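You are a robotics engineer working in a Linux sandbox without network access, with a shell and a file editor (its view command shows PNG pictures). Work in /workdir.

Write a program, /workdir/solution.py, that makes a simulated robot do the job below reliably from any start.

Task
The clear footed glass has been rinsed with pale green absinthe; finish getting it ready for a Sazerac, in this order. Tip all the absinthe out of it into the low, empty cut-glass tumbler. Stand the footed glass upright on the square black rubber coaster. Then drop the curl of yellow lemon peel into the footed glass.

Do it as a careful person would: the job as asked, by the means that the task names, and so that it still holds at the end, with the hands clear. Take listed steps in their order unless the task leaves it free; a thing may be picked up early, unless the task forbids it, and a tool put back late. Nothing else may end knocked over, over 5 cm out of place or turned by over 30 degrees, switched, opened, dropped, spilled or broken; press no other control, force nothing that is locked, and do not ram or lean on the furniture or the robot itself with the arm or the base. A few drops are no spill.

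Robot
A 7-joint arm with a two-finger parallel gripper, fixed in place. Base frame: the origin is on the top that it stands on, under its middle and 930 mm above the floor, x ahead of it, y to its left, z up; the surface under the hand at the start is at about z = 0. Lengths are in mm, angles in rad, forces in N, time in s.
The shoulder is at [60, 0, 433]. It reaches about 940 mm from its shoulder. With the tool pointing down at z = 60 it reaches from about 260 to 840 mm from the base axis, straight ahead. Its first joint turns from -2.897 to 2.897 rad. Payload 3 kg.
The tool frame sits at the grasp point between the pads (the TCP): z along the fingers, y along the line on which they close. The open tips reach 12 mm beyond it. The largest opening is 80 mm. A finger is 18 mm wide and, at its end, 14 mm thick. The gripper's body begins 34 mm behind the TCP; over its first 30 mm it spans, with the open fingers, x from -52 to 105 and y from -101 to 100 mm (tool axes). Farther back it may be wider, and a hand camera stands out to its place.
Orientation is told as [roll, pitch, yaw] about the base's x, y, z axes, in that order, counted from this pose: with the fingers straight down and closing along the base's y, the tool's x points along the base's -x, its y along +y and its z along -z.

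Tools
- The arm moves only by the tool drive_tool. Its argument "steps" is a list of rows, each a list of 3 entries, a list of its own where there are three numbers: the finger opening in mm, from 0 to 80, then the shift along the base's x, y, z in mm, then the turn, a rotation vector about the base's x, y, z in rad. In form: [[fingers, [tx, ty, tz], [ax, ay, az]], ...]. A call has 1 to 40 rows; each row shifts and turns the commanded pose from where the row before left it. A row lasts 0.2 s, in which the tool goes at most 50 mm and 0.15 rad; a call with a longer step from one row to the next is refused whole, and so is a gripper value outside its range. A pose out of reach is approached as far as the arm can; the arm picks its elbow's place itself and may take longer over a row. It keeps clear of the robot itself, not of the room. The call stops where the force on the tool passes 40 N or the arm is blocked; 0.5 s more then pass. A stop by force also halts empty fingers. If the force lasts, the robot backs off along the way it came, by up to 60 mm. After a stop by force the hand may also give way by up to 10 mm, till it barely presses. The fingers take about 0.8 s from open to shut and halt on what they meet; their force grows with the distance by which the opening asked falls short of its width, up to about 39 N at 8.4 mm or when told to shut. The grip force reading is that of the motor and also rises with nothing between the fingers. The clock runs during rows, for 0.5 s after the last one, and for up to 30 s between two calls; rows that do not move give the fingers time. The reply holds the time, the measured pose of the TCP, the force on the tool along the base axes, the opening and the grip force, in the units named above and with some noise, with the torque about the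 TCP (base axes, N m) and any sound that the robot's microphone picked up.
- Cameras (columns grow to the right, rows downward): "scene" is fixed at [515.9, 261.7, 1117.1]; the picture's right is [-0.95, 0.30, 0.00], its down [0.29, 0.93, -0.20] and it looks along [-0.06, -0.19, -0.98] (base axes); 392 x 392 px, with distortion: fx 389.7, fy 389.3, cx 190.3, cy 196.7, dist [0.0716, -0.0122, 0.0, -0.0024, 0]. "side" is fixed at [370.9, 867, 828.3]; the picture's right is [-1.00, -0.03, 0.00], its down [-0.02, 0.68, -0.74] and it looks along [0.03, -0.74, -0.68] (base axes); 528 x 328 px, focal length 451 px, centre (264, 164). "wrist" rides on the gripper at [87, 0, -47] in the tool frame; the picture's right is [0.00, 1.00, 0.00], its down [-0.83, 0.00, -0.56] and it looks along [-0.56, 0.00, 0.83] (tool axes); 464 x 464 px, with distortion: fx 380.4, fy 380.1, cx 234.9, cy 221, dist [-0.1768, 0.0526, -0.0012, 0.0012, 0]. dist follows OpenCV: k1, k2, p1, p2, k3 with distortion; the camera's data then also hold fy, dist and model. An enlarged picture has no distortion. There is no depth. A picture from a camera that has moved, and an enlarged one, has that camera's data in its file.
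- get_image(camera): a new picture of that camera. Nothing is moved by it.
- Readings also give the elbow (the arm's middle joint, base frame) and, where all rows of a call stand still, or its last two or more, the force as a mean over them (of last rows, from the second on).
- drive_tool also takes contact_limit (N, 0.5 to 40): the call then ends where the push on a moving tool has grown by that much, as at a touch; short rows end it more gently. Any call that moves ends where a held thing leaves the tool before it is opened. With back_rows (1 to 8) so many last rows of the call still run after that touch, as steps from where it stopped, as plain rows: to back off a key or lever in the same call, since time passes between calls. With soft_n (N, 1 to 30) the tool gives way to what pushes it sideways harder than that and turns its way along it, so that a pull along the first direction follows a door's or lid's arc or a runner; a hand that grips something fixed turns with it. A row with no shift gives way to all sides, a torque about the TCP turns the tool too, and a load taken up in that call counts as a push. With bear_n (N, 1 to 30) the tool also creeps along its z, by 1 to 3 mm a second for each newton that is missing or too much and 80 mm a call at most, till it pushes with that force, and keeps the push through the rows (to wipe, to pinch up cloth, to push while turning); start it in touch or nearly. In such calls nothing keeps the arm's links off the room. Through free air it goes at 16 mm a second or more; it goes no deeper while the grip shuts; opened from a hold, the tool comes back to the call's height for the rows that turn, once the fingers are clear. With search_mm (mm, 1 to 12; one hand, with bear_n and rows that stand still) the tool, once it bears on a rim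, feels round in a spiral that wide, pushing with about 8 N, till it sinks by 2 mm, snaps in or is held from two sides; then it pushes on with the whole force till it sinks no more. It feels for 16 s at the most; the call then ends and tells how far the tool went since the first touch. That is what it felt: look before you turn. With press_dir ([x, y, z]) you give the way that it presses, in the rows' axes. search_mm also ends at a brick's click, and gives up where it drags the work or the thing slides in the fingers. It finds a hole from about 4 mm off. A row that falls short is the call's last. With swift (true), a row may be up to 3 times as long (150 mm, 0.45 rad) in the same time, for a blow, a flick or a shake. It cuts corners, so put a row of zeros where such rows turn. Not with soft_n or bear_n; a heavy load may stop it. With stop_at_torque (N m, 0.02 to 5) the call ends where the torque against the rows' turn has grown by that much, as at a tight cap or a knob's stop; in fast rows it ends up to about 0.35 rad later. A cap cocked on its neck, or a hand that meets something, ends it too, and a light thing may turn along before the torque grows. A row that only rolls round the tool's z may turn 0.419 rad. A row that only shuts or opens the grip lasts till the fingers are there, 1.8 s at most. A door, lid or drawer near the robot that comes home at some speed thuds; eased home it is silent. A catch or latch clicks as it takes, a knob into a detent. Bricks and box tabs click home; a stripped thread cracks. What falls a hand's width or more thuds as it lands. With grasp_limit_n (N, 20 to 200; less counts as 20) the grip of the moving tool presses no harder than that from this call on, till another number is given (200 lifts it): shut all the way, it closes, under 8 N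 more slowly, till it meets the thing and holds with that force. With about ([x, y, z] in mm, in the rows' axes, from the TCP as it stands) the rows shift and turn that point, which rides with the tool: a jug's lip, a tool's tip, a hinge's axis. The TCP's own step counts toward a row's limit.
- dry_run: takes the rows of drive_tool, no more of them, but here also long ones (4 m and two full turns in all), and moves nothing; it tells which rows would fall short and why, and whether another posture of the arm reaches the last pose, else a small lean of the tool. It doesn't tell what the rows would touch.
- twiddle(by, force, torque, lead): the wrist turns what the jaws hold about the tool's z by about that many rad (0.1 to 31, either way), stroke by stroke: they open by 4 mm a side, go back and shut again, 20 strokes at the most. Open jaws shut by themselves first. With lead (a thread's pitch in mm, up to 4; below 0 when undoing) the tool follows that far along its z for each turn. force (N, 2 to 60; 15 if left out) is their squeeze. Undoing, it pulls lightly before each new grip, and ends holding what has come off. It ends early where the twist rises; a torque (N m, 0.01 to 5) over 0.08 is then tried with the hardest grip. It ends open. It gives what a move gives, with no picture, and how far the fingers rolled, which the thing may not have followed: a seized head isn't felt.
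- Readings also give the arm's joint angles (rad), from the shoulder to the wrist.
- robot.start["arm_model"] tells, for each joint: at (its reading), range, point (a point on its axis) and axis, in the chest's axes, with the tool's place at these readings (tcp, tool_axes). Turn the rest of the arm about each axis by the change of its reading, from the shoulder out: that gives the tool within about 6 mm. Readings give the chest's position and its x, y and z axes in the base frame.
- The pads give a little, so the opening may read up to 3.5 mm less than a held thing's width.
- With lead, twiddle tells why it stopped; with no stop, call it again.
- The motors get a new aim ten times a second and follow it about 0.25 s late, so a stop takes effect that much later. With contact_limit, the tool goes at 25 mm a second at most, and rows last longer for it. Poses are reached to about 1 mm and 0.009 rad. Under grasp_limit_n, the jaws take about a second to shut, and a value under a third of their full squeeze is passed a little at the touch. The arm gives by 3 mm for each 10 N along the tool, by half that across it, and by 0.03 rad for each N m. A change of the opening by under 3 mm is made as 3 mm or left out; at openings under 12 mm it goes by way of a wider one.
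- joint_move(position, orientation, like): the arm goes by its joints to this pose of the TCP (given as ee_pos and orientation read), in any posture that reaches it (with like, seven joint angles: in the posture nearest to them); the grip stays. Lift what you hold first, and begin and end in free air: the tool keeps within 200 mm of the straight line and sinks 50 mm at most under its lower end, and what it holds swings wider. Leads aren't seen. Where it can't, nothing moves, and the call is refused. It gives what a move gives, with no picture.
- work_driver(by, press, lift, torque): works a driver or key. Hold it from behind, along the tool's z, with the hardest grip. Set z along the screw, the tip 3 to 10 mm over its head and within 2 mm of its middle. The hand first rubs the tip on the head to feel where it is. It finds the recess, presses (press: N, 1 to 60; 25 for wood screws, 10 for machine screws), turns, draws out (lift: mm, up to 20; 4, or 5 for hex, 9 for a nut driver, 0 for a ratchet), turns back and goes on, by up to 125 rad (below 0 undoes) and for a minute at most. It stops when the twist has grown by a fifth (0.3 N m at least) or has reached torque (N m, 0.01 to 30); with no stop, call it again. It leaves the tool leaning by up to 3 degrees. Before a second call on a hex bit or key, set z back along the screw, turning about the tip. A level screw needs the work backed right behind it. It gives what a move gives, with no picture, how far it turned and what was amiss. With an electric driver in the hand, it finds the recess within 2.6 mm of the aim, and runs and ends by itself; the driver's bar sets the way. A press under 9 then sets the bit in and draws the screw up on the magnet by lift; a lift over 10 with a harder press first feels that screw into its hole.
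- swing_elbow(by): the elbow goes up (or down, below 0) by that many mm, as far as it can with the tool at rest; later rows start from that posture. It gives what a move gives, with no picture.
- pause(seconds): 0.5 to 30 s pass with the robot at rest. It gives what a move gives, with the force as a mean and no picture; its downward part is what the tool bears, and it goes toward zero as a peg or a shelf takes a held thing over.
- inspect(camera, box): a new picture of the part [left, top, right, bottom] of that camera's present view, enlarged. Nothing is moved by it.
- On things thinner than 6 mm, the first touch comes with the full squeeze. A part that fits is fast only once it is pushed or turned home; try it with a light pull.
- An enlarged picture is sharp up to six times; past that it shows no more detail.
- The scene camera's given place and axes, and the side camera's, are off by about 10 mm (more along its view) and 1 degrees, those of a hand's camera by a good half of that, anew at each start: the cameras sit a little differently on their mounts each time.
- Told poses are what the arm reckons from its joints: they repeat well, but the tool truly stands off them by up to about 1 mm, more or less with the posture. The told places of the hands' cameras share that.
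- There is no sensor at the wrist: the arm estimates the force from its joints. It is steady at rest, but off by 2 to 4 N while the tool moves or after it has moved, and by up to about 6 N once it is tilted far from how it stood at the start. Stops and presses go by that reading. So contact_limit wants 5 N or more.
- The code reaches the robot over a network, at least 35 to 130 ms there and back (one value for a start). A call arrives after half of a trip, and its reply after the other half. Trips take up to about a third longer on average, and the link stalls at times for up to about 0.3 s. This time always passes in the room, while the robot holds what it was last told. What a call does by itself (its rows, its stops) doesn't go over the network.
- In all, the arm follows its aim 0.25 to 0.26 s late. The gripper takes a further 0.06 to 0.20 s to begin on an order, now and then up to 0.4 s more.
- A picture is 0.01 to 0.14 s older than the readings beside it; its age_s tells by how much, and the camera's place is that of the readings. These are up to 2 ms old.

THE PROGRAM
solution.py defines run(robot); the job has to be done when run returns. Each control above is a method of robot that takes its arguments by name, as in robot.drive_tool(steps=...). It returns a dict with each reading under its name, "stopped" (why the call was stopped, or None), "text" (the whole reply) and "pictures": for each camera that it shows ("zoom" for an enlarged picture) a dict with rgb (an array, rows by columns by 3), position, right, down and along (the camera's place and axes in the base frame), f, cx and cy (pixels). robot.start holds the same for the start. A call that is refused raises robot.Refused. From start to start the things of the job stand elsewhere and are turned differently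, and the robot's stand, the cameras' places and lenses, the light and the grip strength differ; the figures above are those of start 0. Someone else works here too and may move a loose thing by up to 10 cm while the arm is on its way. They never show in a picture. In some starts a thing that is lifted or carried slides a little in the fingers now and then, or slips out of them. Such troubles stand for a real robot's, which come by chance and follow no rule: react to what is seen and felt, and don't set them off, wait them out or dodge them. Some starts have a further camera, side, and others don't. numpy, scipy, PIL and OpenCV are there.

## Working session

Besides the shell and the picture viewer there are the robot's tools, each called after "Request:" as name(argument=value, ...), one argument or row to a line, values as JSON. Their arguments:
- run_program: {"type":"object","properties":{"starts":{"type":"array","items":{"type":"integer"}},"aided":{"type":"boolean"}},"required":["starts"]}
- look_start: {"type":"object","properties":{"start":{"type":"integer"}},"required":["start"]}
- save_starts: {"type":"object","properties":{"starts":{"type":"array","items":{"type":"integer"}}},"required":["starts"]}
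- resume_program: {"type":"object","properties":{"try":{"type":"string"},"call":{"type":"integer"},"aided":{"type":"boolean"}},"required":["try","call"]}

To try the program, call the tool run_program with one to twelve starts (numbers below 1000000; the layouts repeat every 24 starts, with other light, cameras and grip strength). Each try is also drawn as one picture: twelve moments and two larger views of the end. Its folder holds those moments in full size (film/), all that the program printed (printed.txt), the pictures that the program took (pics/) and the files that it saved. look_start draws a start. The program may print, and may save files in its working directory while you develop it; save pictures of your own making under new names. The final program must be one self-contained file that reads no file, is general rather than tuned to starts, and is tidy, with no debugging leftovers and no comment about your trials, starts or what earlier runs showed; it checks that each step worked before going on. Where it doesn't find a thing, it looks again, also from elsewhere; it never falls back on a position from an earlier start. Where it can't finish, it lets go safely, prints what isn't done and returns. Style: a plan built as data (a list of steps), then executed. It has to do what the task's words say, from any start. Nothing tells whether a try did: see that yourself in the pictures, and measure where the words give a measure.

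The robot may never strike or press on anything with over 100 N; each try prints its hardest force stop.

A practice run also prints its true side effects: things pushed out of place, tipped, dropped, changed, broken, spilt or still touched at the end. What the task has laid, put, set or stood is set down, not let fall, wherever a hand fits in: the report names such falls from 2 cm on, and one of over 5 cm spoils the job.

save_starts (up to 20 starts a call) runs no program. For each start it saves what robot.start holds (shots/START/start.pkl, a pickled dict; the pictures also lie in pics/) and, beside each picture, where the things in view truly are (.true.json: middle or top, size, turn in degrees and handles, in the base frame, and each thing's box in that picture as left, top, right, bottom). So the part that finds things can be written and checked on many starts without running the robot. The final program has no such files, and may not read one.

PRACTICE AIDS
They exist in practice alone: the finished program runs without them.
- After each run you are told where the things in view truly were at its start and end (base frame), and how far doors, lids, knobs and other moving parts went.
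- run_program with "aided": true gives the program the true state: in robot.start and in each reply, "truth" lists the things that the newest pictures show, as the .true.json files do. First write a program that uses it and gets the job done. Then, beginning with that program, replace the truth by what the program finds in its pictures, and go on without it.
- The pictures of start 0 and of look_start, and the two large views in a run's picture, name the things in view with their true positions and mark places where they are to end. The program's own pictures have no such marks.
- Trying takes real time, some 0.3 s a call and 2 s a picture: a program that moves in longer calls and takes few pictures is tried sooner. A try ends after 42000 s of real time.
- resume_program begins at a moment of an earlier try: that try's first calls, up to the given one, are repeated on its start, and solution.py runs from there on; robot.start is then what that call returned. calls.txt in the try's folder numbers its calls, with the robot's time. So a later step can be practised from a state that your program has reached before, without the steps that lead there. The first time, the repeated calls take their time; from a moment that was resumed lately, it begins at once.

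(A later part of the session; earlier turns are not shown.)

Request:
run_program(
  starts=[0],
  aided=true,
)

```text
start 0: the program ran to its end; ended at 6 s after 13 calls; force stops 0; side effects: none; picture: runs/003_start0/film.png
truly, at the start (base frame, mm): footed glass middle [340.0, 132.0, 58.0], turned -31.0 degrees; cut-glass tumbler middle [753.0, 159.0, 42.0], turned 130.0 degrees; rubber coaster middle [376.0, 313.0, 2.0], turned 25.0 degrees; lemon peel middle [169.0, 200.0, 13.0]
truly, at the end (base frame, mm): footed glass middle [340.0, 132.0, 58.0], turned -31.0 degrees; cut-glass tumbler middle [753.0, 159.0, 42.0], turned 130.0 degrees; rubber coaster middle [376.0, 313.0, 2.0], turned 25.0 degrees; lemon peel middle [169.0, 200.0, 13.0]
right': array([-0.9538,  0.3005,  0.    ]), 'down': array([ 0.2942,  0.9338, -0.2035]), 'along': array([-0.0612, -0.1941, -0.9791]), 'f': 791.2, 'cx': 379.5, 'cy': 1.4, 'age_s': 0.111, 'rgb': (392, 392, 3)}
2.03 times; it has an f, cx and cy of its own
dict_keys(['stopped', 'text', '2.03 times; it has an f, cx and cy of its own', 'truth', 'pictures'])
time: 3.5
ee_pos: [554.4, 149.0, 344.2]
orientation: [-0.002, 0.002, 0.0]
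contact_force: [0.4, -1.0, 0.3]
moment: [0.19, 0.02, 0.26]
grip_width: 80.2
finger_force: 0.0
joint angles: [0.129, 0.019, 0.164, 2.286, -0.005, 0.838, 0.297]
elbow: [145.1, 24.9, 747.0]
joints allow a turn about the tool's z of: [1.745, -3.84]
chest position: [0.1, 0.2, 432.8]
chest axes: [[1.0, 0.0, 0.0], [0.0, 1.0, 0.0], [0.0, 0.0, 1.0]] dict_keys(['stopped', 'text', 'time', 'ee_pos', 'orientation', 'contact_force', 'moment', 'grip_width', 'finger_force', 'joint angles', 'elbow', "joints allow a turn about the tool's z of", 'chest position', 'chest axes', 'truth', 'pictures']) dict_keys([])
{'position': array([468.2, 149.2, 391.5]), 'right': array([-0.0015,  1.    , -0.0011]), 'down': array([0.8272, 0.0019, 0.562 ]), 'along': array([ 5.620e-01, -1.000e-04, -8.272e-01]), 'f': 331.6, 'cx': 236.1, 'cy': 218.9, 'age_s': 0.116, 'rgb': (464, 464, 3)}
{'position': array([468.2, 149.2, 391.4]), 'right': array([-1.5e-03,  1.0e+00, -9.0e-04]), 'down': array([0.8271, 0.0017, 0.562 ]), 'along': array([ 0.562 , -0.    , -0.8271]), 'f': 1016.4, 'cx': 231.9, 'cy': 276.0, 'age_s': 0.112, 'rgb': (464, 464, 3)}
would fall short: row 1 (row 1: the arm would meet the robot's body; short by 22.0 mm and 0.0 rad; no clear posture reaches the last pose from here; it does with the tool turned by [-0.367, 0.367, 0.0] rad about the base axes) dict_keys(['stopped', 'text', 'would fall short', 'truth', 'pictures'])
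every row is in reach dict_keys(['stopped', 'text', 'every row is in reach', 'truth', 'pictures'])
time: 5.8
ee_pos: [399.6, -0.3, 350.4]
orientation: [0.002, 0.002, 0.004]
contact_force: [0.8, 1.7, -0.4]
moment: [-0.04, 0.23, 0.14]
grip_width: 80.2
finger_force: 0.0
joint angles: [-0.175, -0.55, 0.185, 2.824, 0.129, 0.866, -0.103]
elbow: [-31.9, 32.0, 744.8]
chest position: [0.0, 0.2, 432.8]
chest axes: [[1.0, 0.0, 0.0], [0.0, 1.0, 0.0], [0.0, 0.0, 1.0]] dict_keys(['stopped', 'text', 'time', 'ee_pos', 'orientation', 'contact_force', 'moment', 'grip_width', 'finger_force', 'joint angles', 'elbow', 'chest position', 'chest axes', 'truth', 'pictures'])
```

```bash
cd /workdir; ls runs/003_start0 runs/003_start0/pics; cat runs/003_start0/calls.txt; head -c 1500 runs/003_start0/printed.txt; cat > dev/mont.py <<'E'
import sys,cv2,numpy as np
def mont(files,out,cols=4,size=None,gamma=1.0):
    ims=[cv2.imread(f) for f in files]
    if size: ims=[cv2.resize(i,(size,int(size*i.shape[0]/i.shape[1])),interpolation=cv2.INTER_AREA) for i in ims]
    h=max(i.shape[0] for i in ims); w=max(i.shape[1] for i in ims)
    rows=(len(ims)+cols-1)//cols
    M=np.zeros((rows*h,cols*w,3),np.uint8)
    for k,i in enumerate(ims): M[k//cols*h:k//cols*h+i.shape[0],k%cols*w:k%cols*w+i.shape[1]]=i
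    M=(255*(M/255.)**gamma).astype(np.uint8)
    cv2.imwrite(out,M)
if __name__=='__main__':
    mont(sys.argv[5:],sys.argv[1],int(sys.argv[2]),int(sys.argv[3]) or None,float(sys.argv[4]))
E
python3 dev/mont.py pics/a.png 3 0 0.7 $(ls runs/003_start0/pics/*.png | grep -v 000_)
```

```text
runs/003_start0:
calls.txt
film
film.png
pics
printed.txt
solution.py

runs/003_start0/pics:
000_scene.json
000_scene.png
000_side.json
000_side.png
000_wrist.json
000_wrist.png
001_zoom.json
001_zoom.png
002_zoom.json
002_zoom.png
003_zoom.json
003_zoom.png
004_zoom.json
004_zoom.png
005_zoom.json
005_zoom.png
006_zoom.json
006_zoom.png
007_zoom.json
007_zoom.png
009_zoom.json
009_zoom.png
010_zoom.json
010_zoom.png
1 0.1 s inspect
2 0.2 s inspect
3 0.4 s inspect
4 0.5 s inspect
5 0.6 s inspect
6 0.8 s inspect
7 0.9 s inspect
8 3.5 s drive_tool
9 3.6 s inspect
10 3.8 s inspect
11 3.9 s dry_run
12 4.0 s dry_run
13 5.8 s joint_move
/workdir/runs/003_start0 ['Refused', 'start']
[{'name': 'footed glass', 'centre': [340.0, 132.0, 58.0], 'size': [77.0, 75.0, 116.0], 'yaw': -31.0, 'tilt': 0, 'foot_top_z': [0.0, 116.0]}, {'name': 'cut-glass tumbler', 'centre': [753.0, 159.0, 42.0], 'size': [74.0, 73.0, 83.0], 'yaw': 130.0, 'tilt': 0, 'foot_top_z': [0.0, 83.0]}, {'name': 'rubber coaster', 'centre': [376.0, 313.0, 2.0], 'size': [88.0, 88.0, 4.0], 'yaw': 25.0, 'tilt': 0, 'foot_top_z': [0.0, 4.0]}, {'name': 'lemon peel', 'centre': [169.0, 200.0, 13.0], 'corners': [[167.0, 220.0, 9.0], [152.0, 201.0, 11.0], [172.0, 181.0, 10.0], [186.0, 197.0, 6.0]], 'top_z': 21.0}]
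{'position': array([370.9, 867. , 828.3]), 'right': array([-0.9994, -0.0347,  0.    ]), 'down': array([-0.0235,  0.6762, -0.7364]), 'along': array([ 0.0255, -0.7359, -0.6766]), 'f': 2309.3, 'cx': 110.2, 'cy': 20.5, 'age_s': 0.11, 'rgb': (328, 528, 3)}
{'position': array([370.9, 867. , 828.3]), 'right': array([-0.9994, -0.0347,  0.    ]), 'down': array([-0.0235,  0.6762, -0.7364]), 'along': array([ 0.0255, -0.7359, -0.6766]), 'f': 2309.3, 'cx': 1032.8, 'cy': -20.5, 'age_s': 0.106, 'rgb': (328, 528, 3)}
{'position': array([370.9, 867. , 828.3]), 'right': array([-0.9994, -0.0347,  0.    ]), 'down': array([-0.0235,  0.6762, -0.7364]), 'along': array([ 0.0255, -0.7359, -0.6766]), 'f': 2309.3, 'cx': -248.5, 'cy': -194.8, 'age_s': 0.113, 'rgb': (328, 528, 3)}
{'position': array([370.9, 867. , 828.3]), 'right': array([-0.9994, -0.0347,  0.    ]), 'down': array
```

View /workdir/pics/a.png

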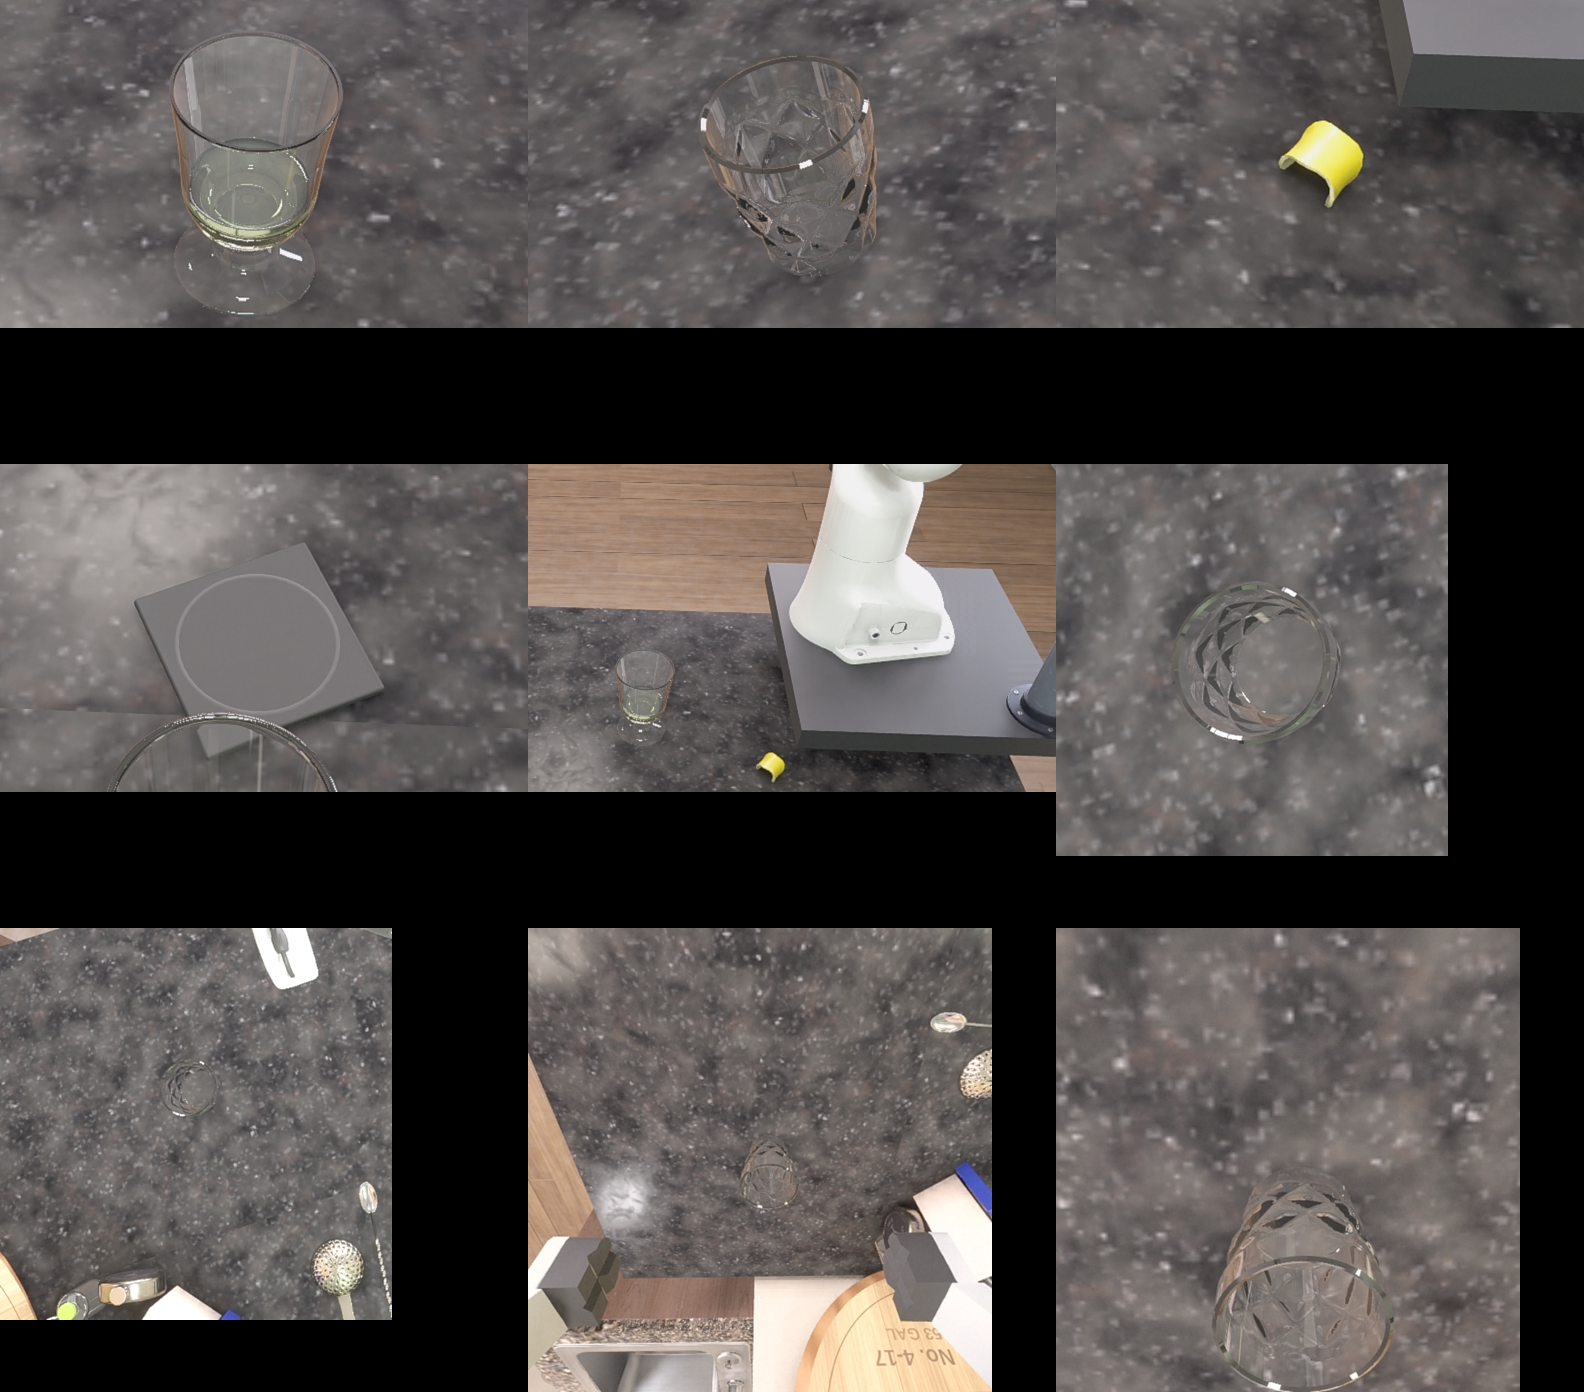

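```bash
cd /workdir; cat > dev/kin.py <<'E'
import numpy as np
from scipy.spatial.transform import Rotation as Rot
R_DOWN=np.diag([-1.,1,-1])
def unit(v):
    v=np.asarray(v,float); return v/np.linalg.norm(v,axis=-1,keepdims=True)
def skew(a): return np.array([[0,-a[2],a[1]],[a[2],0,-a[0]],[-a[1],a[0],0]])
def pose_of(r): return np.array(r['ee_pos'],float), Rot.from_euler('xyz',r['orientation']).as_matrix()@R_DOWN
def rpy_of(R):
    import warnings
    with warnings.catch_warnings():
        warnings.simplefilter('ignore')
        return Rot.from_matrix(R@R_DOWN).as_euler('xyz')
def frame(z,x):
    z=unit(z); x=unit(x-np.dot(x,z)*z); return np.stack([x,np.cross(z,x),z],1)
class Arm:
    def __init__(s,start):
        m=start['arm_model']; c=np.array(start['chest position'],float)
        s.q0=np.array(m['at']); s.lo,s.hi=np.array(m['range']).T
        s.pt=np.array(m['point'])+c; s.ax=unit(m['axis']); s.tcp=np.array(m['tcp'])+c
        s.R=Rot.from_matrix(np.array(m['tool_axes']).T).as_matrix()
        s.K=np.array([skew(a) for a in s.ax]); s.K2=s.K@s.K
    def links(s,q):
        q=np.atleast_2d(q); d=q-s.q0; n=len(q)
        R=np.tile(np.eye(3),(n,1,1)); t=np.zeros((n,3)); Rs=[];ts=[]
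        for j in range(7):
            r=np.eye(3)+np.sin(d[:,j,None,None])*s.K[j]+(1-np.cos(d[:,j,None,None]))*s.K2[j]
            t=t+np.einsum('nab,nb->na',R,s.pt[j]-r@s.pt[j]); R=R@r
            Rs.append(R); ts.append(t)
        return np.stack(Rs,1),np.stack(ts,1)
    def fk(s,q,jac=False):
        R,t=s.links(q); p=R[:,6]@s.tcp+t[:,6]; Rt=R[:,6]@s.R
        if not jac: return p,Rt
        a=np.einsum('njab,jb->nja',R,s.ax); o=np.einsum('njab,jb->nja',R,s.pt)+t
        J=np.concatenate([np.cross(a,p[:,None]-o)/1000,a],2).transpose(0,2,1)
        return p,Rt,J
    def ik(s,q,p,R,it=30,margin=0.05):
        q=np.array(np.atleast_2d(q),float)
        for _ in range(it):
            pp,RR,J=s.fk(q,True)
            e=np.concatenate([(p-pp)/1000,Rot.from_matrix(R@RR.transpose(0,2,1)).as_rotvec()],1)
            dq=np.einsum('nij,ni->nj',J,np.linalg.solve(J@J.transpose(0,2,1)+1e-4*np.eye(6),e[...,None])[...,0])
            dq*=np.minimum(1,0.4/np.maximum(np.abs(dq).max(1,keepdims=True),1e-9))
            q=np.clip(q+dq,s.lo+margin,s.hi-margin)
        pp,RR=s.fk(q)
        return q,np.linalg.norm(p-pp,axis=1)+300*Rot.from_matrix(R@RR.transpose(0,2,1)).magnitude()
E
cat > /tmp/t.py <<'E'
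import sys; sys.path.insert(0,'/workdir/dev')
from kin import *; import pickle
np.set_printoptions(precision=2,suppress=True,linewidth=150)
d=pickle.load(open('shots/12/start.pkl','rb')); A=Arm(d)
R,t=A.links(np.zeros(7)); print(np.einsum('njab,jb->nja',R,A.pt)+t, np.einsum('njab,jb->nja',R,A.ax), A.fk(np.zeros(7)))
for s in (3,17,20):
    e=pickle.load(open(f'shots/{s}/start.pkl','rb')); print(A.fk(e['joint angles'])[0]-e['ee_pos'])
rng=np.random.default_rng(0)
for az in (0,45,90,-90,135):
  a=np.radians(az); z=np.array([np.cos(a),np.sin(a),-0.2]); Rg=frame(z,np.array([0,0,1.]))
  q,e=A.ik(rng.uniform(A.lo,A.hi,(300,7)),np.array([536,135,70.]),Rg,60)
  R,t=A.links(q); P=np.einsum('njab,jb->nja',R,A.pt)+t
  ok=(e<1)&(P[:,4,2]>130)&(P[:,3,2]>300)&(np.abs(q[:,0])<1.6)
  print(az,ok.sum()); o=np.argsort(q[ok,2]); print(np.c_[q[ok],P[ok,4]][o][::max(1,ok.sum()//5)])
E
python3 /tmp/t.py
```

```text
[[[  60.      0.    432.9 ]
  [  60.      0.    432.9 ]
  [  60.03    0.03  748.87]
  [ 142.5    -0.01  748.93]
  [  59.98    0.05 1132.97]
  [  59.98    0.05 1132.97]
  [ -28.04    0.03 1239.88]]] [[[ 0.  0.  1.]
  [ 0.  1.  0.]
  [ 0. -0.  1.]
  [ 0.  1. -0.]
  [-0.  0.  1.]
  [ 0.  1. -0.]
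  [-0.  0.  1.]]] (array([[ -28.03,    0.01, 1339.88]]), array([[[ 1., -0., -0.],
        [ 0.,  1.,  0.],
        [ 0., -0.,  1.]]]))
[[ 0.54 -0.43 -0.55]]
[[-0.27 -0.08 -0.41]]
[[-0.55 -0.09  0.26]]
0 73
[[  1.41   1.14  -0.67   2.36  -2.35   1.03   0.59 347.43 183.87 182.29]
 [  0.3    0.82   0.1    2.45  -2.76   1.52  -0.02 350.34 133.06 196.82]
 [  0.18   0.84   0.19   2.46  -2.81   1.55  -0.09 350.28 127.29 196.51]
 [ -0.85   1.33   0.73   2.46   2.81   1.55  -0.86 344.29  68.07 166.59]
 [ -1.2    1.68   0.78   2.42   2.55   1.35  -1.2  339.32  52.92 141.72]
 [ -1.42  -1.43   2.31   2.31  -2.26   0.75   0.85 344.53 200.83 167.79]]
45 92
[[  1.58   1.68  -0.79   2.43  -2.72   1.72   1.14 341.19  53.09 146.8 ]
 [  1.49   1.59  -0.79   2.44  -2.81   1.76   1.04 344.87  51.43 153.92]
 [  0.85   1.05  -0.6    2.44   2.81   1.76   0.41 378.97  27.45 189.72]
 [  0.61   0.93  -0.45   2.42   2.65   1.68   0.25 389.29  18.43 194.26]
 [ -0.51   0.92   0.41   2.33   2.19   1.14  -0.25 419.62 -11.92 194.21]
 [ -1.35   1.68   0.98   2.21   1.92   0.27  -0.76 444.27 -42.55 173.06]]
90 69
[[  1.03   1.66  -1.04   2.09   2.57   2.42   0.58 487.72 -53.49 182.68]
 [  0.74   1.29  -0.83   2.03   2.05   2.11   0.3  509.8  -51.44 192.92]
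 [  0.36   1.03  -0.47   2.01   1.71   1.75   0.2  518.37 -51.01 195.09]
 [ -0.38   0.96   0.26   2.02   1.26   1.22   0.24 515.14 -51.15 194.37]
 [ -0.89   1.2    0.73   2.07   0.79   0.83   0.46 497.35 -52.41 188.06]
 [ -1.31   1.68   0.95   2.11  -0.16   0.65   1.08 458.6  -59.75 151.57]]
-90 117
[[  1.59   1.68  -1.03   1.7    0.28   1.31  -1.08 458.4  329.77 151.28]
 [  1.35   1.37  -0.78   1.7   -0.16   1.29  -0.79 473.45 325.77 171.27]
 [  0.55   1.09   0.09   1.63  -0.98   1.67  -0.31 508.92 321.49 192.66]
 [ -0.05   1.37   0.82   1.59  -1.56   2.19  -0.18 520.29 320.93 195.46]
 [ -0.25   1.68   1.13   1.61  -1.97   2.5   -0.24 514.8  321.17 194.3 ]
 [ -1.56  -1.66   2.12   1.7    0.26   1.31  -1.07 458.86 329.61 152.1 ]]
135 84
[[  0.73   1.68  -1.14   1.39   1.76   2.49   0.14 658.99  -4.81 196.27]
 [  0.73   1.68  -1.14   1.39   1.76   2.49   0.14 658.9   -4.89 196.03]
 [  0.36   1.27  -0.51   1.41   1.13   2.03   0.2  655.46  -8.57 195.2 ]
 [ -0.06   1.16   0.03   1.46   0.73   1.75   0.37 645.63 -19.58 191.01]
 [ -0.55   1.32   0.62   1.5    0.22   1.55   0.68 631.05 -37.87 177.87]
 [ -0.84   1.62   0.99   1.5   -0.24   1.55   0.98 621.06 -53.28 158.72]]
```

```bash
cd /workdir; cat > dev/hx.py <<'E'
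import sys; sys.path.insert(0,'/workdir/dev')
from kin import *
import pickle
np.set_printoptions(precision=2,suppress=True,linewidth=150)
def proj(c,P):
    P=np.asarray(P,float); d=P-c['position']; z=d@c['along']; x=d@c['right']/z; y=d@c['down']/z
    if 'dist' in c:
        k1,k2,p1,p2,k3=c['dist']; r=x*x+y*y; g=1+k1*r+k2*r*r+k3*r**3
        x,y=x*g+2*p1*x*y+p2*(r+2*x*x),y*g+p1*(r+2*y*y)+2*p2*x*y
    return np.stack([c['cx']+c['f']*x,c['cy']+c.get('fy',c['f'])*y],-1)
class H:
    def __init__(s,robot):
        s.r=robot; s.A=Arm(robot.start); s.last=robot.start; s.p,s.R=pose_of(robot.start); s.g=80; s.log=[]; s.pics=[]
        s.T={t['name']:t for t in robot.start.get('truth',[])}
    def note(s,r):
        s.last=r; s.log.append({k:v for k,v in r.items() if k not in('pictures',)})
        print(r['time'],r['ee_pos'],r['joint angles'],r['contact_force'],r['grip_width'],r['finger_force'],r['stopped'])
        return r
    def jm(s,p,R,like):
        q,e=s.A.ik(like,np.array(p,float),R,60); print('like',q,e)
        r=s.r.joint_move(position=list(map(float,p)),orientation=rpy_of(R).tolist(),like=q[0].tolist()); s.p,s.R=np.array(p,float),R
        return s.note(r)
    def go(s,p=None,R=None,g=None,step=30,turn=0.12,n=None,**k):
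        p=s.p if p is None else np.array(p,float); R=s.R if R is None else R
        if g is not None: s.g=g
        w=Rot.from_matrix(R@s.R.T).as_rotvec(); d=p-s.p
        n=n or int(max(1,np.ceil(np.linalg.norm(d)/step),np.ceil(np.linalg.norm(w)/turn)))
        r=s.r.drive_tool(steps=[[s.g,(d/n).tolist(),(w/n).tolist()]]*n,**k); s.p,s.R=p,R
        if r['stopped']: s.p,s.R=pose_of(r)
        return s.note(r)
    def zoom(s,cam,P,half):
        c=dict(s.r.start['pictures'][cam])
        if cam=='wrist':
            p0,R0=pose_of(s.r.start); p,R=pose_of(s.last); M=R@R0.T
            c['position']=p+M@(c['position']-p0)
            for k in('right','down','along'): c[k]=M@c[k]
        u=proj(c,P); h=half*c['f']/((np.array(P)-c['position'])@c['along']); Hh,W=c['rgb'].shape[:2]
        h=min(h,Hh/2); hw=h*W/Hh
        u=np.clip(u,[hw,h],[W-hw,Hh-h])
        r=s.r.inspect(camera=cam,box=[float(u[0]-hw),float(u[1]-h),float(u[0]+hw),float(u[1]+h)])
        z=r['pictures']['zoom']; z['cam']=cam; z['tool']=pose_of(s.last); z['q']=s.last['joint angles']; z['truth']=r.get('truth'); s.pics.append(z); return z
    def save(s): pickle.dump(dict(log=s.log,pics=s.pics,start=s.r.start),open('d.pkl','wb'))
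def side(az,inc,roll=0):
    a,i=np.radians([az,inc]); z=np.array([np.cos(a)*np.cos(i),np.sin(a)*np.cos(i),-np.sin(i)])
    return frame(z,np.array([np.cos(a)*np.sin(i),np.sin(a)*np.sin(i),np.cos(i)]))@Rot.from_rotvec([0,0,np.radians(roll)]).as_matrix()
E
cat > solution.py <<'E'
import sys; sys.path.insert(0,'/workdir/dev')
from hx import *
def run(robot):
    h=H(robot); G=np.array(h.T['footed glass']['centre'])
    sd=robot.start['pictures']['side']; print(sd['position'],sd['along'])
    h.go([500,0,400])
    h.jm([450,-30,330],side(60,0),[-0.5,0.6,0.4,2.3,1.8,1.2,-0.2])
    h.go([440,-30,130])
    h.zoom('wrist',G,75)
    h.zoom('wrist',G-[0,0,25],45)
    h.zoom('scene',h.p-h.R[:,2]*60,140)
    h.zoom('side',h.p-h.R[:,2]*60,140)
    h.go([440,-30,200]); h.go(R=side(60,0,-90))
    h.zoom('scene',h.p-h.R[:,2]*60,140)
    h.zoom('scene',h.p-h.R[:,2]*200,200)
    h.zoom('side',h.p-h.R[:,2]*60,140)
    h.go([440,-30,140],side(40,0,-90))
    h.zoom('wrist',G,75)
    h.zoom('wrist',G-[0,0,25],45)
    h.go([440,-30,300],side(60,0))
    for k in range(4): h.go(h.p+[60,30,0])
    for k in range(4): h.go(h.p+[-30,60,0])
    for k in range(4): h.go(R=side(60+15*(k+1),0))
    for k in range(4): h.go(R=side(120-15*(k+1),0))
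    for k in range(3): h.go(n=10)
    for k in range(4): h.go(h.p-[-30,60,0])
    for k in range(4): h.go(h.p-[60,30,0])
    r=robot.swing_elbow(by=-60); h.note(r)
    for k in range(3): h.go(h.p+[10,0,0])
    h.save()
E
```

```text
(no output)
```

Request:
run_program(
  starts=[12],
  aided=true,
)

```text
start 12: the program ran to its end; ended at 56 s after 47 calls; force stops 0; side effects: none; picture: runs/004_start12/film.png
truly, at the start (base frame, mm): footed glass middle [536.0, 135.0, 58.0], turned 102.0 degrees; cut-glass tumbler middle [733.0, 184.0, 42.0], turned -113.0 degrees; rubber coaster middle [478.0, -43.0, 2.0], turned -134.0 degrees; lemon peel middle [169.0, 200.0, 13.0]
truly, at the end (base frame, mm): footed glass middle [536.0, 135.0, 58.0], turned 102.0 degrees; cut-glass tumbler middle [733.0, 184.0, 42.0], turned -113.0 degrees; rubber coaster middle [478.0, -43.0, 2.0], turned -134.0 degrees; lemon peel middle [169.0, 200.0, 13.0]; ice cube middle [396.0, 300.0, 91.0], turned -65.0 degrees; ice cube middle [388.0, 319.0, 105.0], turned 38.0 degrees; ice cube middle [406.0, 329.0, 90.0], turned 27.0 degrees; mixing glass middle [387.0, 320.0, 75.0], turned 0.0 degrees
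truly, parts that move: gift box lid turns from 0 (shut) to 170 (open) degrees: -0 at the start, -0 to -0 on the way, -0 at the end
26.6 [560.2, 329.4, 299.0] [-0.38, 0.527, 0.723, 2.274, 1.953, 1.07, 0.267] [-0.2, -1.5, 2.4] 80.0 0.1 None
27.7 [560.3, 329.6, 298.5] [-0.356, 0.597, 0.663, 2.154, 1.6, 1.157, 0.457] [0.2, -1.0, 2.4] 80.0 0.1 None
28.9 [559.7, 330.3, 299.1] [-0.311, 0.684, 0.607, 1.993, 1.297, 1.304, 0.616] [-0.1, -0.7, 3.4] 80.0 0.1 None
30.0 [559.7, 330.2, 299.2] [-0.253, 0.798, 0.567, 1.789, 1.051, 1.491, 0.737] [0.7, -0.1, 2.7] 80.0 0.1 None
31.2 [559.8, 329.1, 298.7] [-0.316, 0.688, 0.609, 1.995, 1.302, 1.306, 0.607] [0.3, -2.0, 2.8] 80.0 0.2 None
32.5 [559.7, 329.4, 299.2] [-0.36, 0.595, 0.665, 2.155, 1.6, 1.159, 0.456] [-0.4, -1.4, 1.9] 80.0 0.1 None
33.6 [560.3, 329.0, 299.1] [-0.384, 0.527, 0.724, 2.276, 1.962, 1.068, 0.26] [-0.5, -1.1, 1.5] 80.0 0.0 None
34.8 [559.9, 329.9, 299.1] [-0.377, 0.478, 0.771, 2.361, 2.344, 1.045, 0.052] [-0.7, 0.0, 1.9] 80.0 0.2 None
37.4 [559.8, 329.9, 299.0] [-0.379, 0.48, 0.771, 2.361, 2.34, 1.045, 0.054] [-0.7, -0.2, 1.9] 80.0 0.0 None
39.9 [559.8, 329.9, 299.0] [-0.379, 0.48, 0.771, 2.361, 2.34, 1.045, 0.054] [-0.6, -0.2, 1.9] 80.0 0.2 None
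42.5 [559.8, 329.9, 299.0] [-0.377, 0.48, 0.771, 2.361, 2.34, 1.045, 0.054] [-0.7, -0.2, 1.9] 80.0 0.0 None
43.7 [589.9, 269.7, 299.4] [-0.478, 0.478, 0.73, 2.342, 2.176, 1.065, 0.152] [-1.2, -1.2, 2.0] 80.0 0.1 None
44.8 [620.7, 209.5, 299.5] [-0.539, 0.49, 0.658, 2.292, 2.023, 1.1, 0.251] [-1.6, -0.9, 2.0] 80.0 0.2 None
46.0 [649.5, 150.3, 299.2] [-0.586, 0.522, 0.586, 2.217, 1.881, 1.136, 0.344] [-0.5, -0.1, 1.6] 80.0 0.1 None
47.1 [680.5, 89.3, 299.4] [-0.621, 0.574, 0.515, 2.107, 1.751, 1.175, 0.438] [-0.6, -0.3, 2.4] 80.0 0.0 None
48.3 [619.7, 60.6, 299.1] [-0.712, 0.452, 0.494, 2.295, 1.728, 1.274, 0.389] [-1.5, -0.6, 2.1] 80.0 0.0 None
49.5 [560.0, 30.0, 299.3] [-0.794, 0.346, 0.45, 2.452, 1.665, 1.377, 0.353] [-0.1, -2.2, 2.7] 80.0 0.0 None
50.7 [500.2, -0.1, 299.2] [-0.871, 0.255, 0.382, 2.585, 1.564, 1.475, 0.319] [-0.1, -0.5, 2.3] 80.0 0.1 None
51.8 [440.1, -30.3, 299.1] [-0.953, 0.183, 0.291, 2.684, 1.419, 1.56, 0.284] [-1.6, -0.5, 3.0] 80.0 0.0 None
53.9 [439.6, -30.3, 298.7] [-2.016, 0.674, 1.293, 2.719, 1.11, 1.037, 0.426] [-1.4, -1.7, 2.7] 80.0 0.1 None
54.7 [450.4, -29.7, 298.9] [-1.974, 0.691, 1.279, 2.693, 1.121, 1.023, 0.431] [-1.5, -1.0, 1.6] 80.0 0.1 None
55.5 [460.0, -29.7, 298.6] [-1.941, 0.703, 1.271, 2.669, 1.129, 1.009, 0.436] [-0.6, 0.0, 1.8] 80.0 0.0 None
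56.2 [470.8, -30.2, 299.7] [-1.906, 0.717, 1.262, 2.644, 1.138, 0.997, 0.443] [-1.7, -0.1, 2.1] 80.0 0.1 None
```

```bash
cd /workdir; head -22 runs/004_start12/printed.txt; python3 dev/mont.py pics/a.png 3 0 0.7 $(ls runs/004_start12/pics/*.png | grep -v 000_)
```

```text
[940.5 339.8 890.4] [-0.52 -0.23 -0.82]
1.4 [500.6, -0.5, 400.1] [0.173, -0.288, -0.168, 2.464, -0.058, 0.963, 0.044] [-0.4, -0.9, -0.4] 80.0 0.1 None
like [[-0.9   0.09  0.26  2.69  1.45  1.59  0.37]] [0.]
4.2 [449.8, -30.3, 329.9] [-0.829, 0.087, 0.185, 2.69, 1.452, 1.6, 0.368] [-0.5, -0.5, 3.8] 80.0 0.1 None
6.1 [440.2, -30.5, 129.5] [-0.827, 0.777, 0.155, 2.405, 1.375, 1.461, -0.012] [-1.3, -0.6, 2.2] 80.0 0.0 None
7.5 [440.0, -29.5, 199.7] [-0.84, 0.534, 0.176, 2.545, 1.398, 1.492, 0.086] [-1.4, -0.1, 2.2] 80.0 0.0 None
11.1 [440.1, -29.8, 199.9] [-0.908, 0.543, 0.237, 2.546, 1.384, 1.464, -1.491] [-0.8, -1.1, 2.1] 80.0 0.0 None
12.6 [440.1, -29.8, 139.0] [-0.942, 0.74, 0.241, 2.583, 1.703, 1.433, -1.758] [-1.5, -0.5, 1.7] 80.0 0.0 None
16.1 [440.5, -29.8, 299.0] [-0.941, 0.183, 0.281, 2.683, 1.419, 1.56, 0.293] [-1.1, -1.1, 2.0] 80.0 0.1 None
17.2 [500.9, 0.4, 299.2] [-0.843, 0.253, 0.356, 2.581, 1.564, 1.48, 0.325] [-0.6, -0.3, 1.8] 80.0 0.0 None
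18.4 [560.7, 30.2, 299.2] [-0.794, 0.349, 0.452, 2.449, 1.662, 1.375, 0.36] [-1.3, -1.6, 1.4] 80.0 0.0 None
19.6 [620.2, 60.3, 299.1] [-0.703, 0.452, 0.485, 2.292, 1.726, 1.278, 0.396] [-1.5, -0.9, 2.5] 80.0 0.1 None
20.7 [680.8, 89.9, 299.5] [-0.607, 0.569, 0.501, 2.107, 1.756, 1.18, 0.445] [-1.0, -0.4, 0.9] 80.0 0.0 None
21.9 [649.9, 149.9, 298.9] [-0.567, 0.513, 0.565, 2.218, 1.892, 1.143, 0.349] [-0.6, -1.0, 2.5] 80.0 0.1 None
23.1 [619.8, 210.3, 299.2] [-0.511, 0.478, 0.632, 2.297, 2.037, 1.11, 0.258] [-0.4, -0.7, 2.7] 80.0 0.1 None
24.2 [589.7, 270.0, 298.9] [-0.442, 0.463, 0.695, 2.346, 2.189, 1.08, 0.164] [-0.6, -0.3, 2.7] 80.0 0.1 None
25.4 [560.3, 330.5, 299.3] [-0.375, 0.48, 0.771, 2.36, 2.344, 1.042, 0.058] [-1.9, -1.7, 1.9] 80.0 0.0 None
26.6 [560.2, 329.4, 299.0] [-0.38, 0.527, 0.723, 2.274, 1.953, 1.07, 0.267] [-0.2, -1.5, 2.4] 80.0 0.1 None
27.7 [560.3, 329.6, 298.5] [-0.356, 0.597, 0.663, 2.154, 1.6, 1.157, 0.457] [0.2, -1.0, 2.4] 80.0 0.1 None
28.9 [559.7, 330.3, 299.1] [-0.311, 0.684, 0.607, 1.993, 1.297, 1.304, 0.616] [-0.1, -0.7, 3.4] 80.0 0.1 None
30.0 [559.7, 330.2, 299.2] [-0.253, 0.798, 0.567, 1.789, 1.051, 1.491, 0.737] [0.7, -0.1, 2.7] 80.0 0.1 None
31.2 [559.8, 329.1, 298.7] [-0.316, 0.688, 0.609, 1.995, 1.302, 1.306, 0.607] [0.3, -2.0, 2.8] 80.0 0.2 None
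```

View /workdir/pics/a.png

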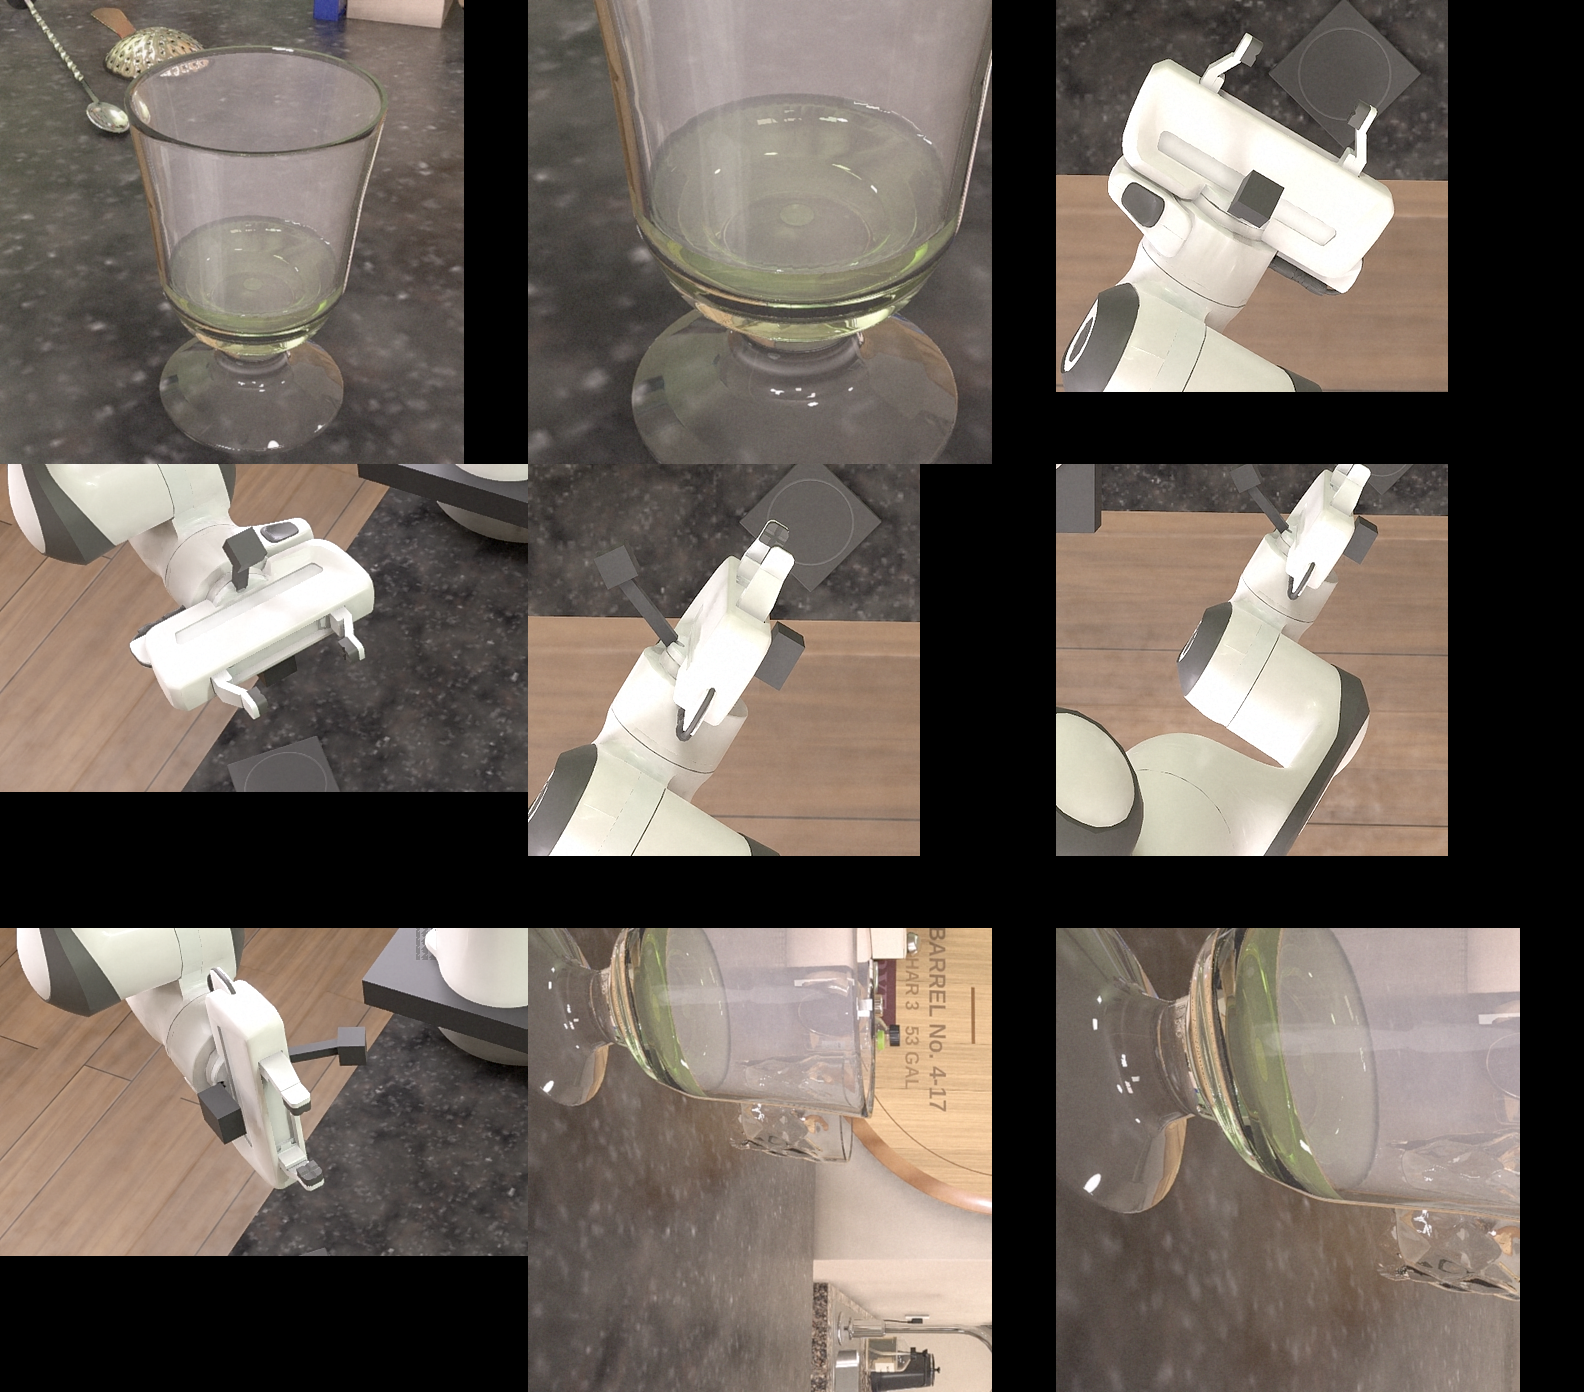

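```bash
cd /workdir; cat > /tmp/t.py <<'E'
import sys; sys.path.insert(0,'/workdir/dev')
from hx import *; import cv2
D=pickle.load(open('runs/004_start12/d.pkl','rb')); A=Arm(D['start']); L=D['log']
np.set_printoptions(precision=3)
for a,b in zip(L[1:-1],L[2:]):
    q=np.array(a['joint angles']); p0,R0=A.fk(q); p1,R1=A.fk(b['joint angles']); w=Rot.from_matrix(R1[0]@R0[0].T).as_rotvec()
    for t in np.linspace(0,1,21)[1:]:
        q,e=A.ik(q,p0+(p1-p0)*t,Rot.from_rotvec(w*t).as_matrix()@R0[0],4)
    print(np.abs(q[0]-b['joint angles']).max().round(3),end=' ')
prof=[(0,34),(2,34),(10,20),(22,12),(30,20),(40,27),(50,31),(60,32),(80,34),(100,36),(116,38.3)]
ims=[]
th=np.linspace(0,2*np.pi,90)
for k in (0,7):
    c=D['pics'][k]; im=cv2.resize(c['rgb'][...,::-1],None,fx=2,fy=2,interpolation=cv2.INTER_CUBIC)
    for z,r in prof:
        u=proj(c,np.c_[536+r*np.cos(th),135+r*np.sin(th),z+0*th])*2
        for x in u: cv2.circle(im,(int(x[0]),int(x[1])),1,(0,0,255),-1)
    ims.append(im)
cv2.imwrite('pics/a.png',np.hstack(ims))
E
python3 /tmp/t.py
```

```text
0.023 0.002 0.015 0.005 0.021 0.008 0.035 0.006 0.004 0.003 0.003 0.004 0.014 0.001 0.0 0.001 0.0 0.0 0.0 0.001 0.002 0.001 0.0 0.001 0.02 0.005 0.004 0.004 0.003 0.005 0.008 0.008 1.063 0.002 0.001 0.001 
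```

View /workdir/pics/a.png

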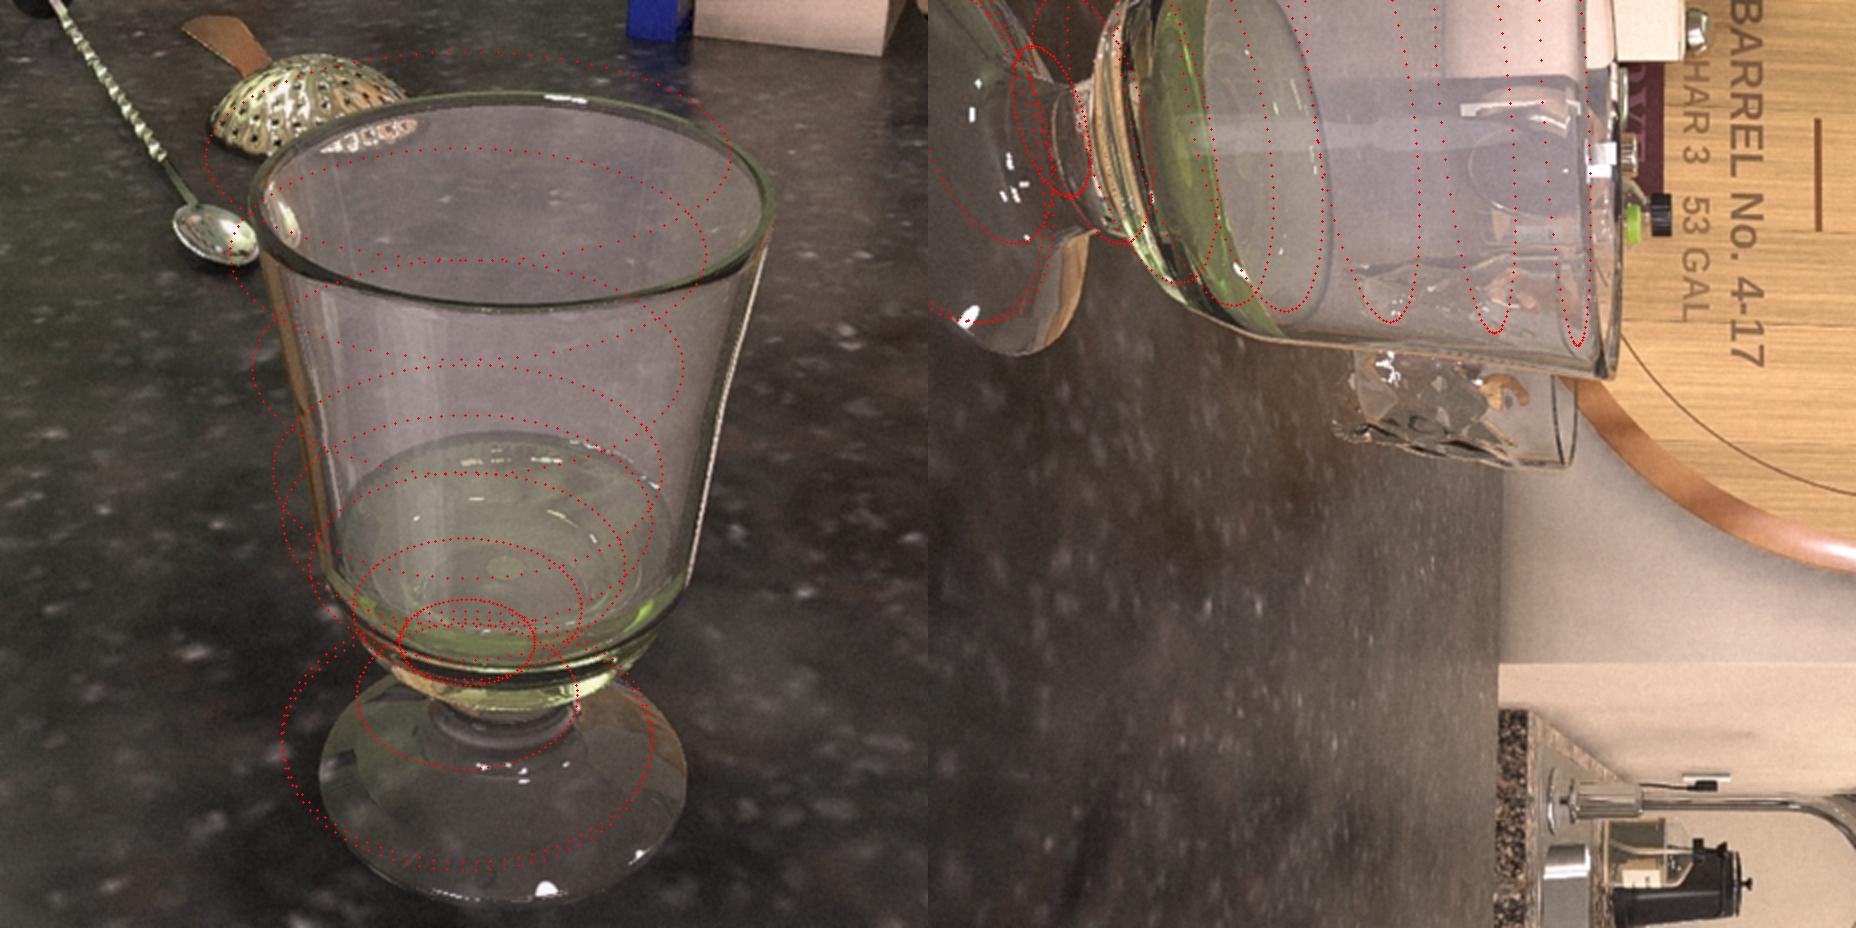

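```bash
cd /workdir; cat > solution.py <<'E'
import sys; sys.path.insert(0,'/workdir/dev')
from hx import *
def run(robot):
    h=H(robot); G=np.array(h.T['footed glass']['centre']); U=np.array(h.T['cut-glass tumbler']['centre']); C=np.array(h.T['rubber coaster']['centre'])
    h.go([500,0,400])
    h.jm([450,-30,330],side(60,0),[-0.5,0.6,0.4,2.3,1.8,1.2,-0.2])
    R=side(60,0); zg=76; P=np.array([G[0],G[1],zg])-5*R[:,2]
    h.go(P-70*R[:,2]+[0,0,100]); h.go(P-70*R[:,2]); h.go(P,contact_limit=8)
    h.note(robot.pause(seconds=0.5))
    robot.get_image(camera='wrist')
    h.zoom('scene',h.p,80)
    h.go(g=0,n=1,grasp_limit_n=30)
    robot.get_image(camera='wrist')
    h.go(h.p+[0,0,100]); h.note(robot.pause(seconds=0.5))
    r=robot.get_image(camera='wrist'); print(r['truth'])
    lip=np.array([116-zg,-38.3,5])
    for th in (0,30,50,60,70,75,80,85,90,100,115,115):
        R=side(45,0,-th); out=-side(45,0)[:,1]
        L=np.array([U[0],U[1],np.interp(th,[0,30,60,90,120],[215,160,125,112,108])])-out*np.interp(th,[0,60,90,120],[20,12,6,0])
        h.go(L-R@lip,R,turn=0.06)
        if th>=60:
            h.zoom('side',L,80)
            r=robot.get_image(camera='wrist')
    print(r['text'],r['truth'])
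    h.go(h.p+[0,0,50]); h.go(h.p+[0,0,30],side(45,0))
    h.zoom('side',U,80); h.zoom('side',h.p,80); robot.get_image(camera='wrist')
    R=side(30,0); P=np.array([C[0],C[1],zg+4])-5*R[:,2]
    h.go(P+[0,0,150],R); h.go(P+[0,0,10]); h.note(robot.pause(seconds=0.5))
    h.go(P-[0,0,6],step=2,contact_limit=6); h.note(robot.pause(seconds=0.5))
    h.go(g=80,n=1); h.go(h.p-60*R[:,2]); h.go(h.p+[0,0,100])
    h.zoom('wrist',C+[0,0,58],80); 
    h.save()
E
```

```text
(no output)
```

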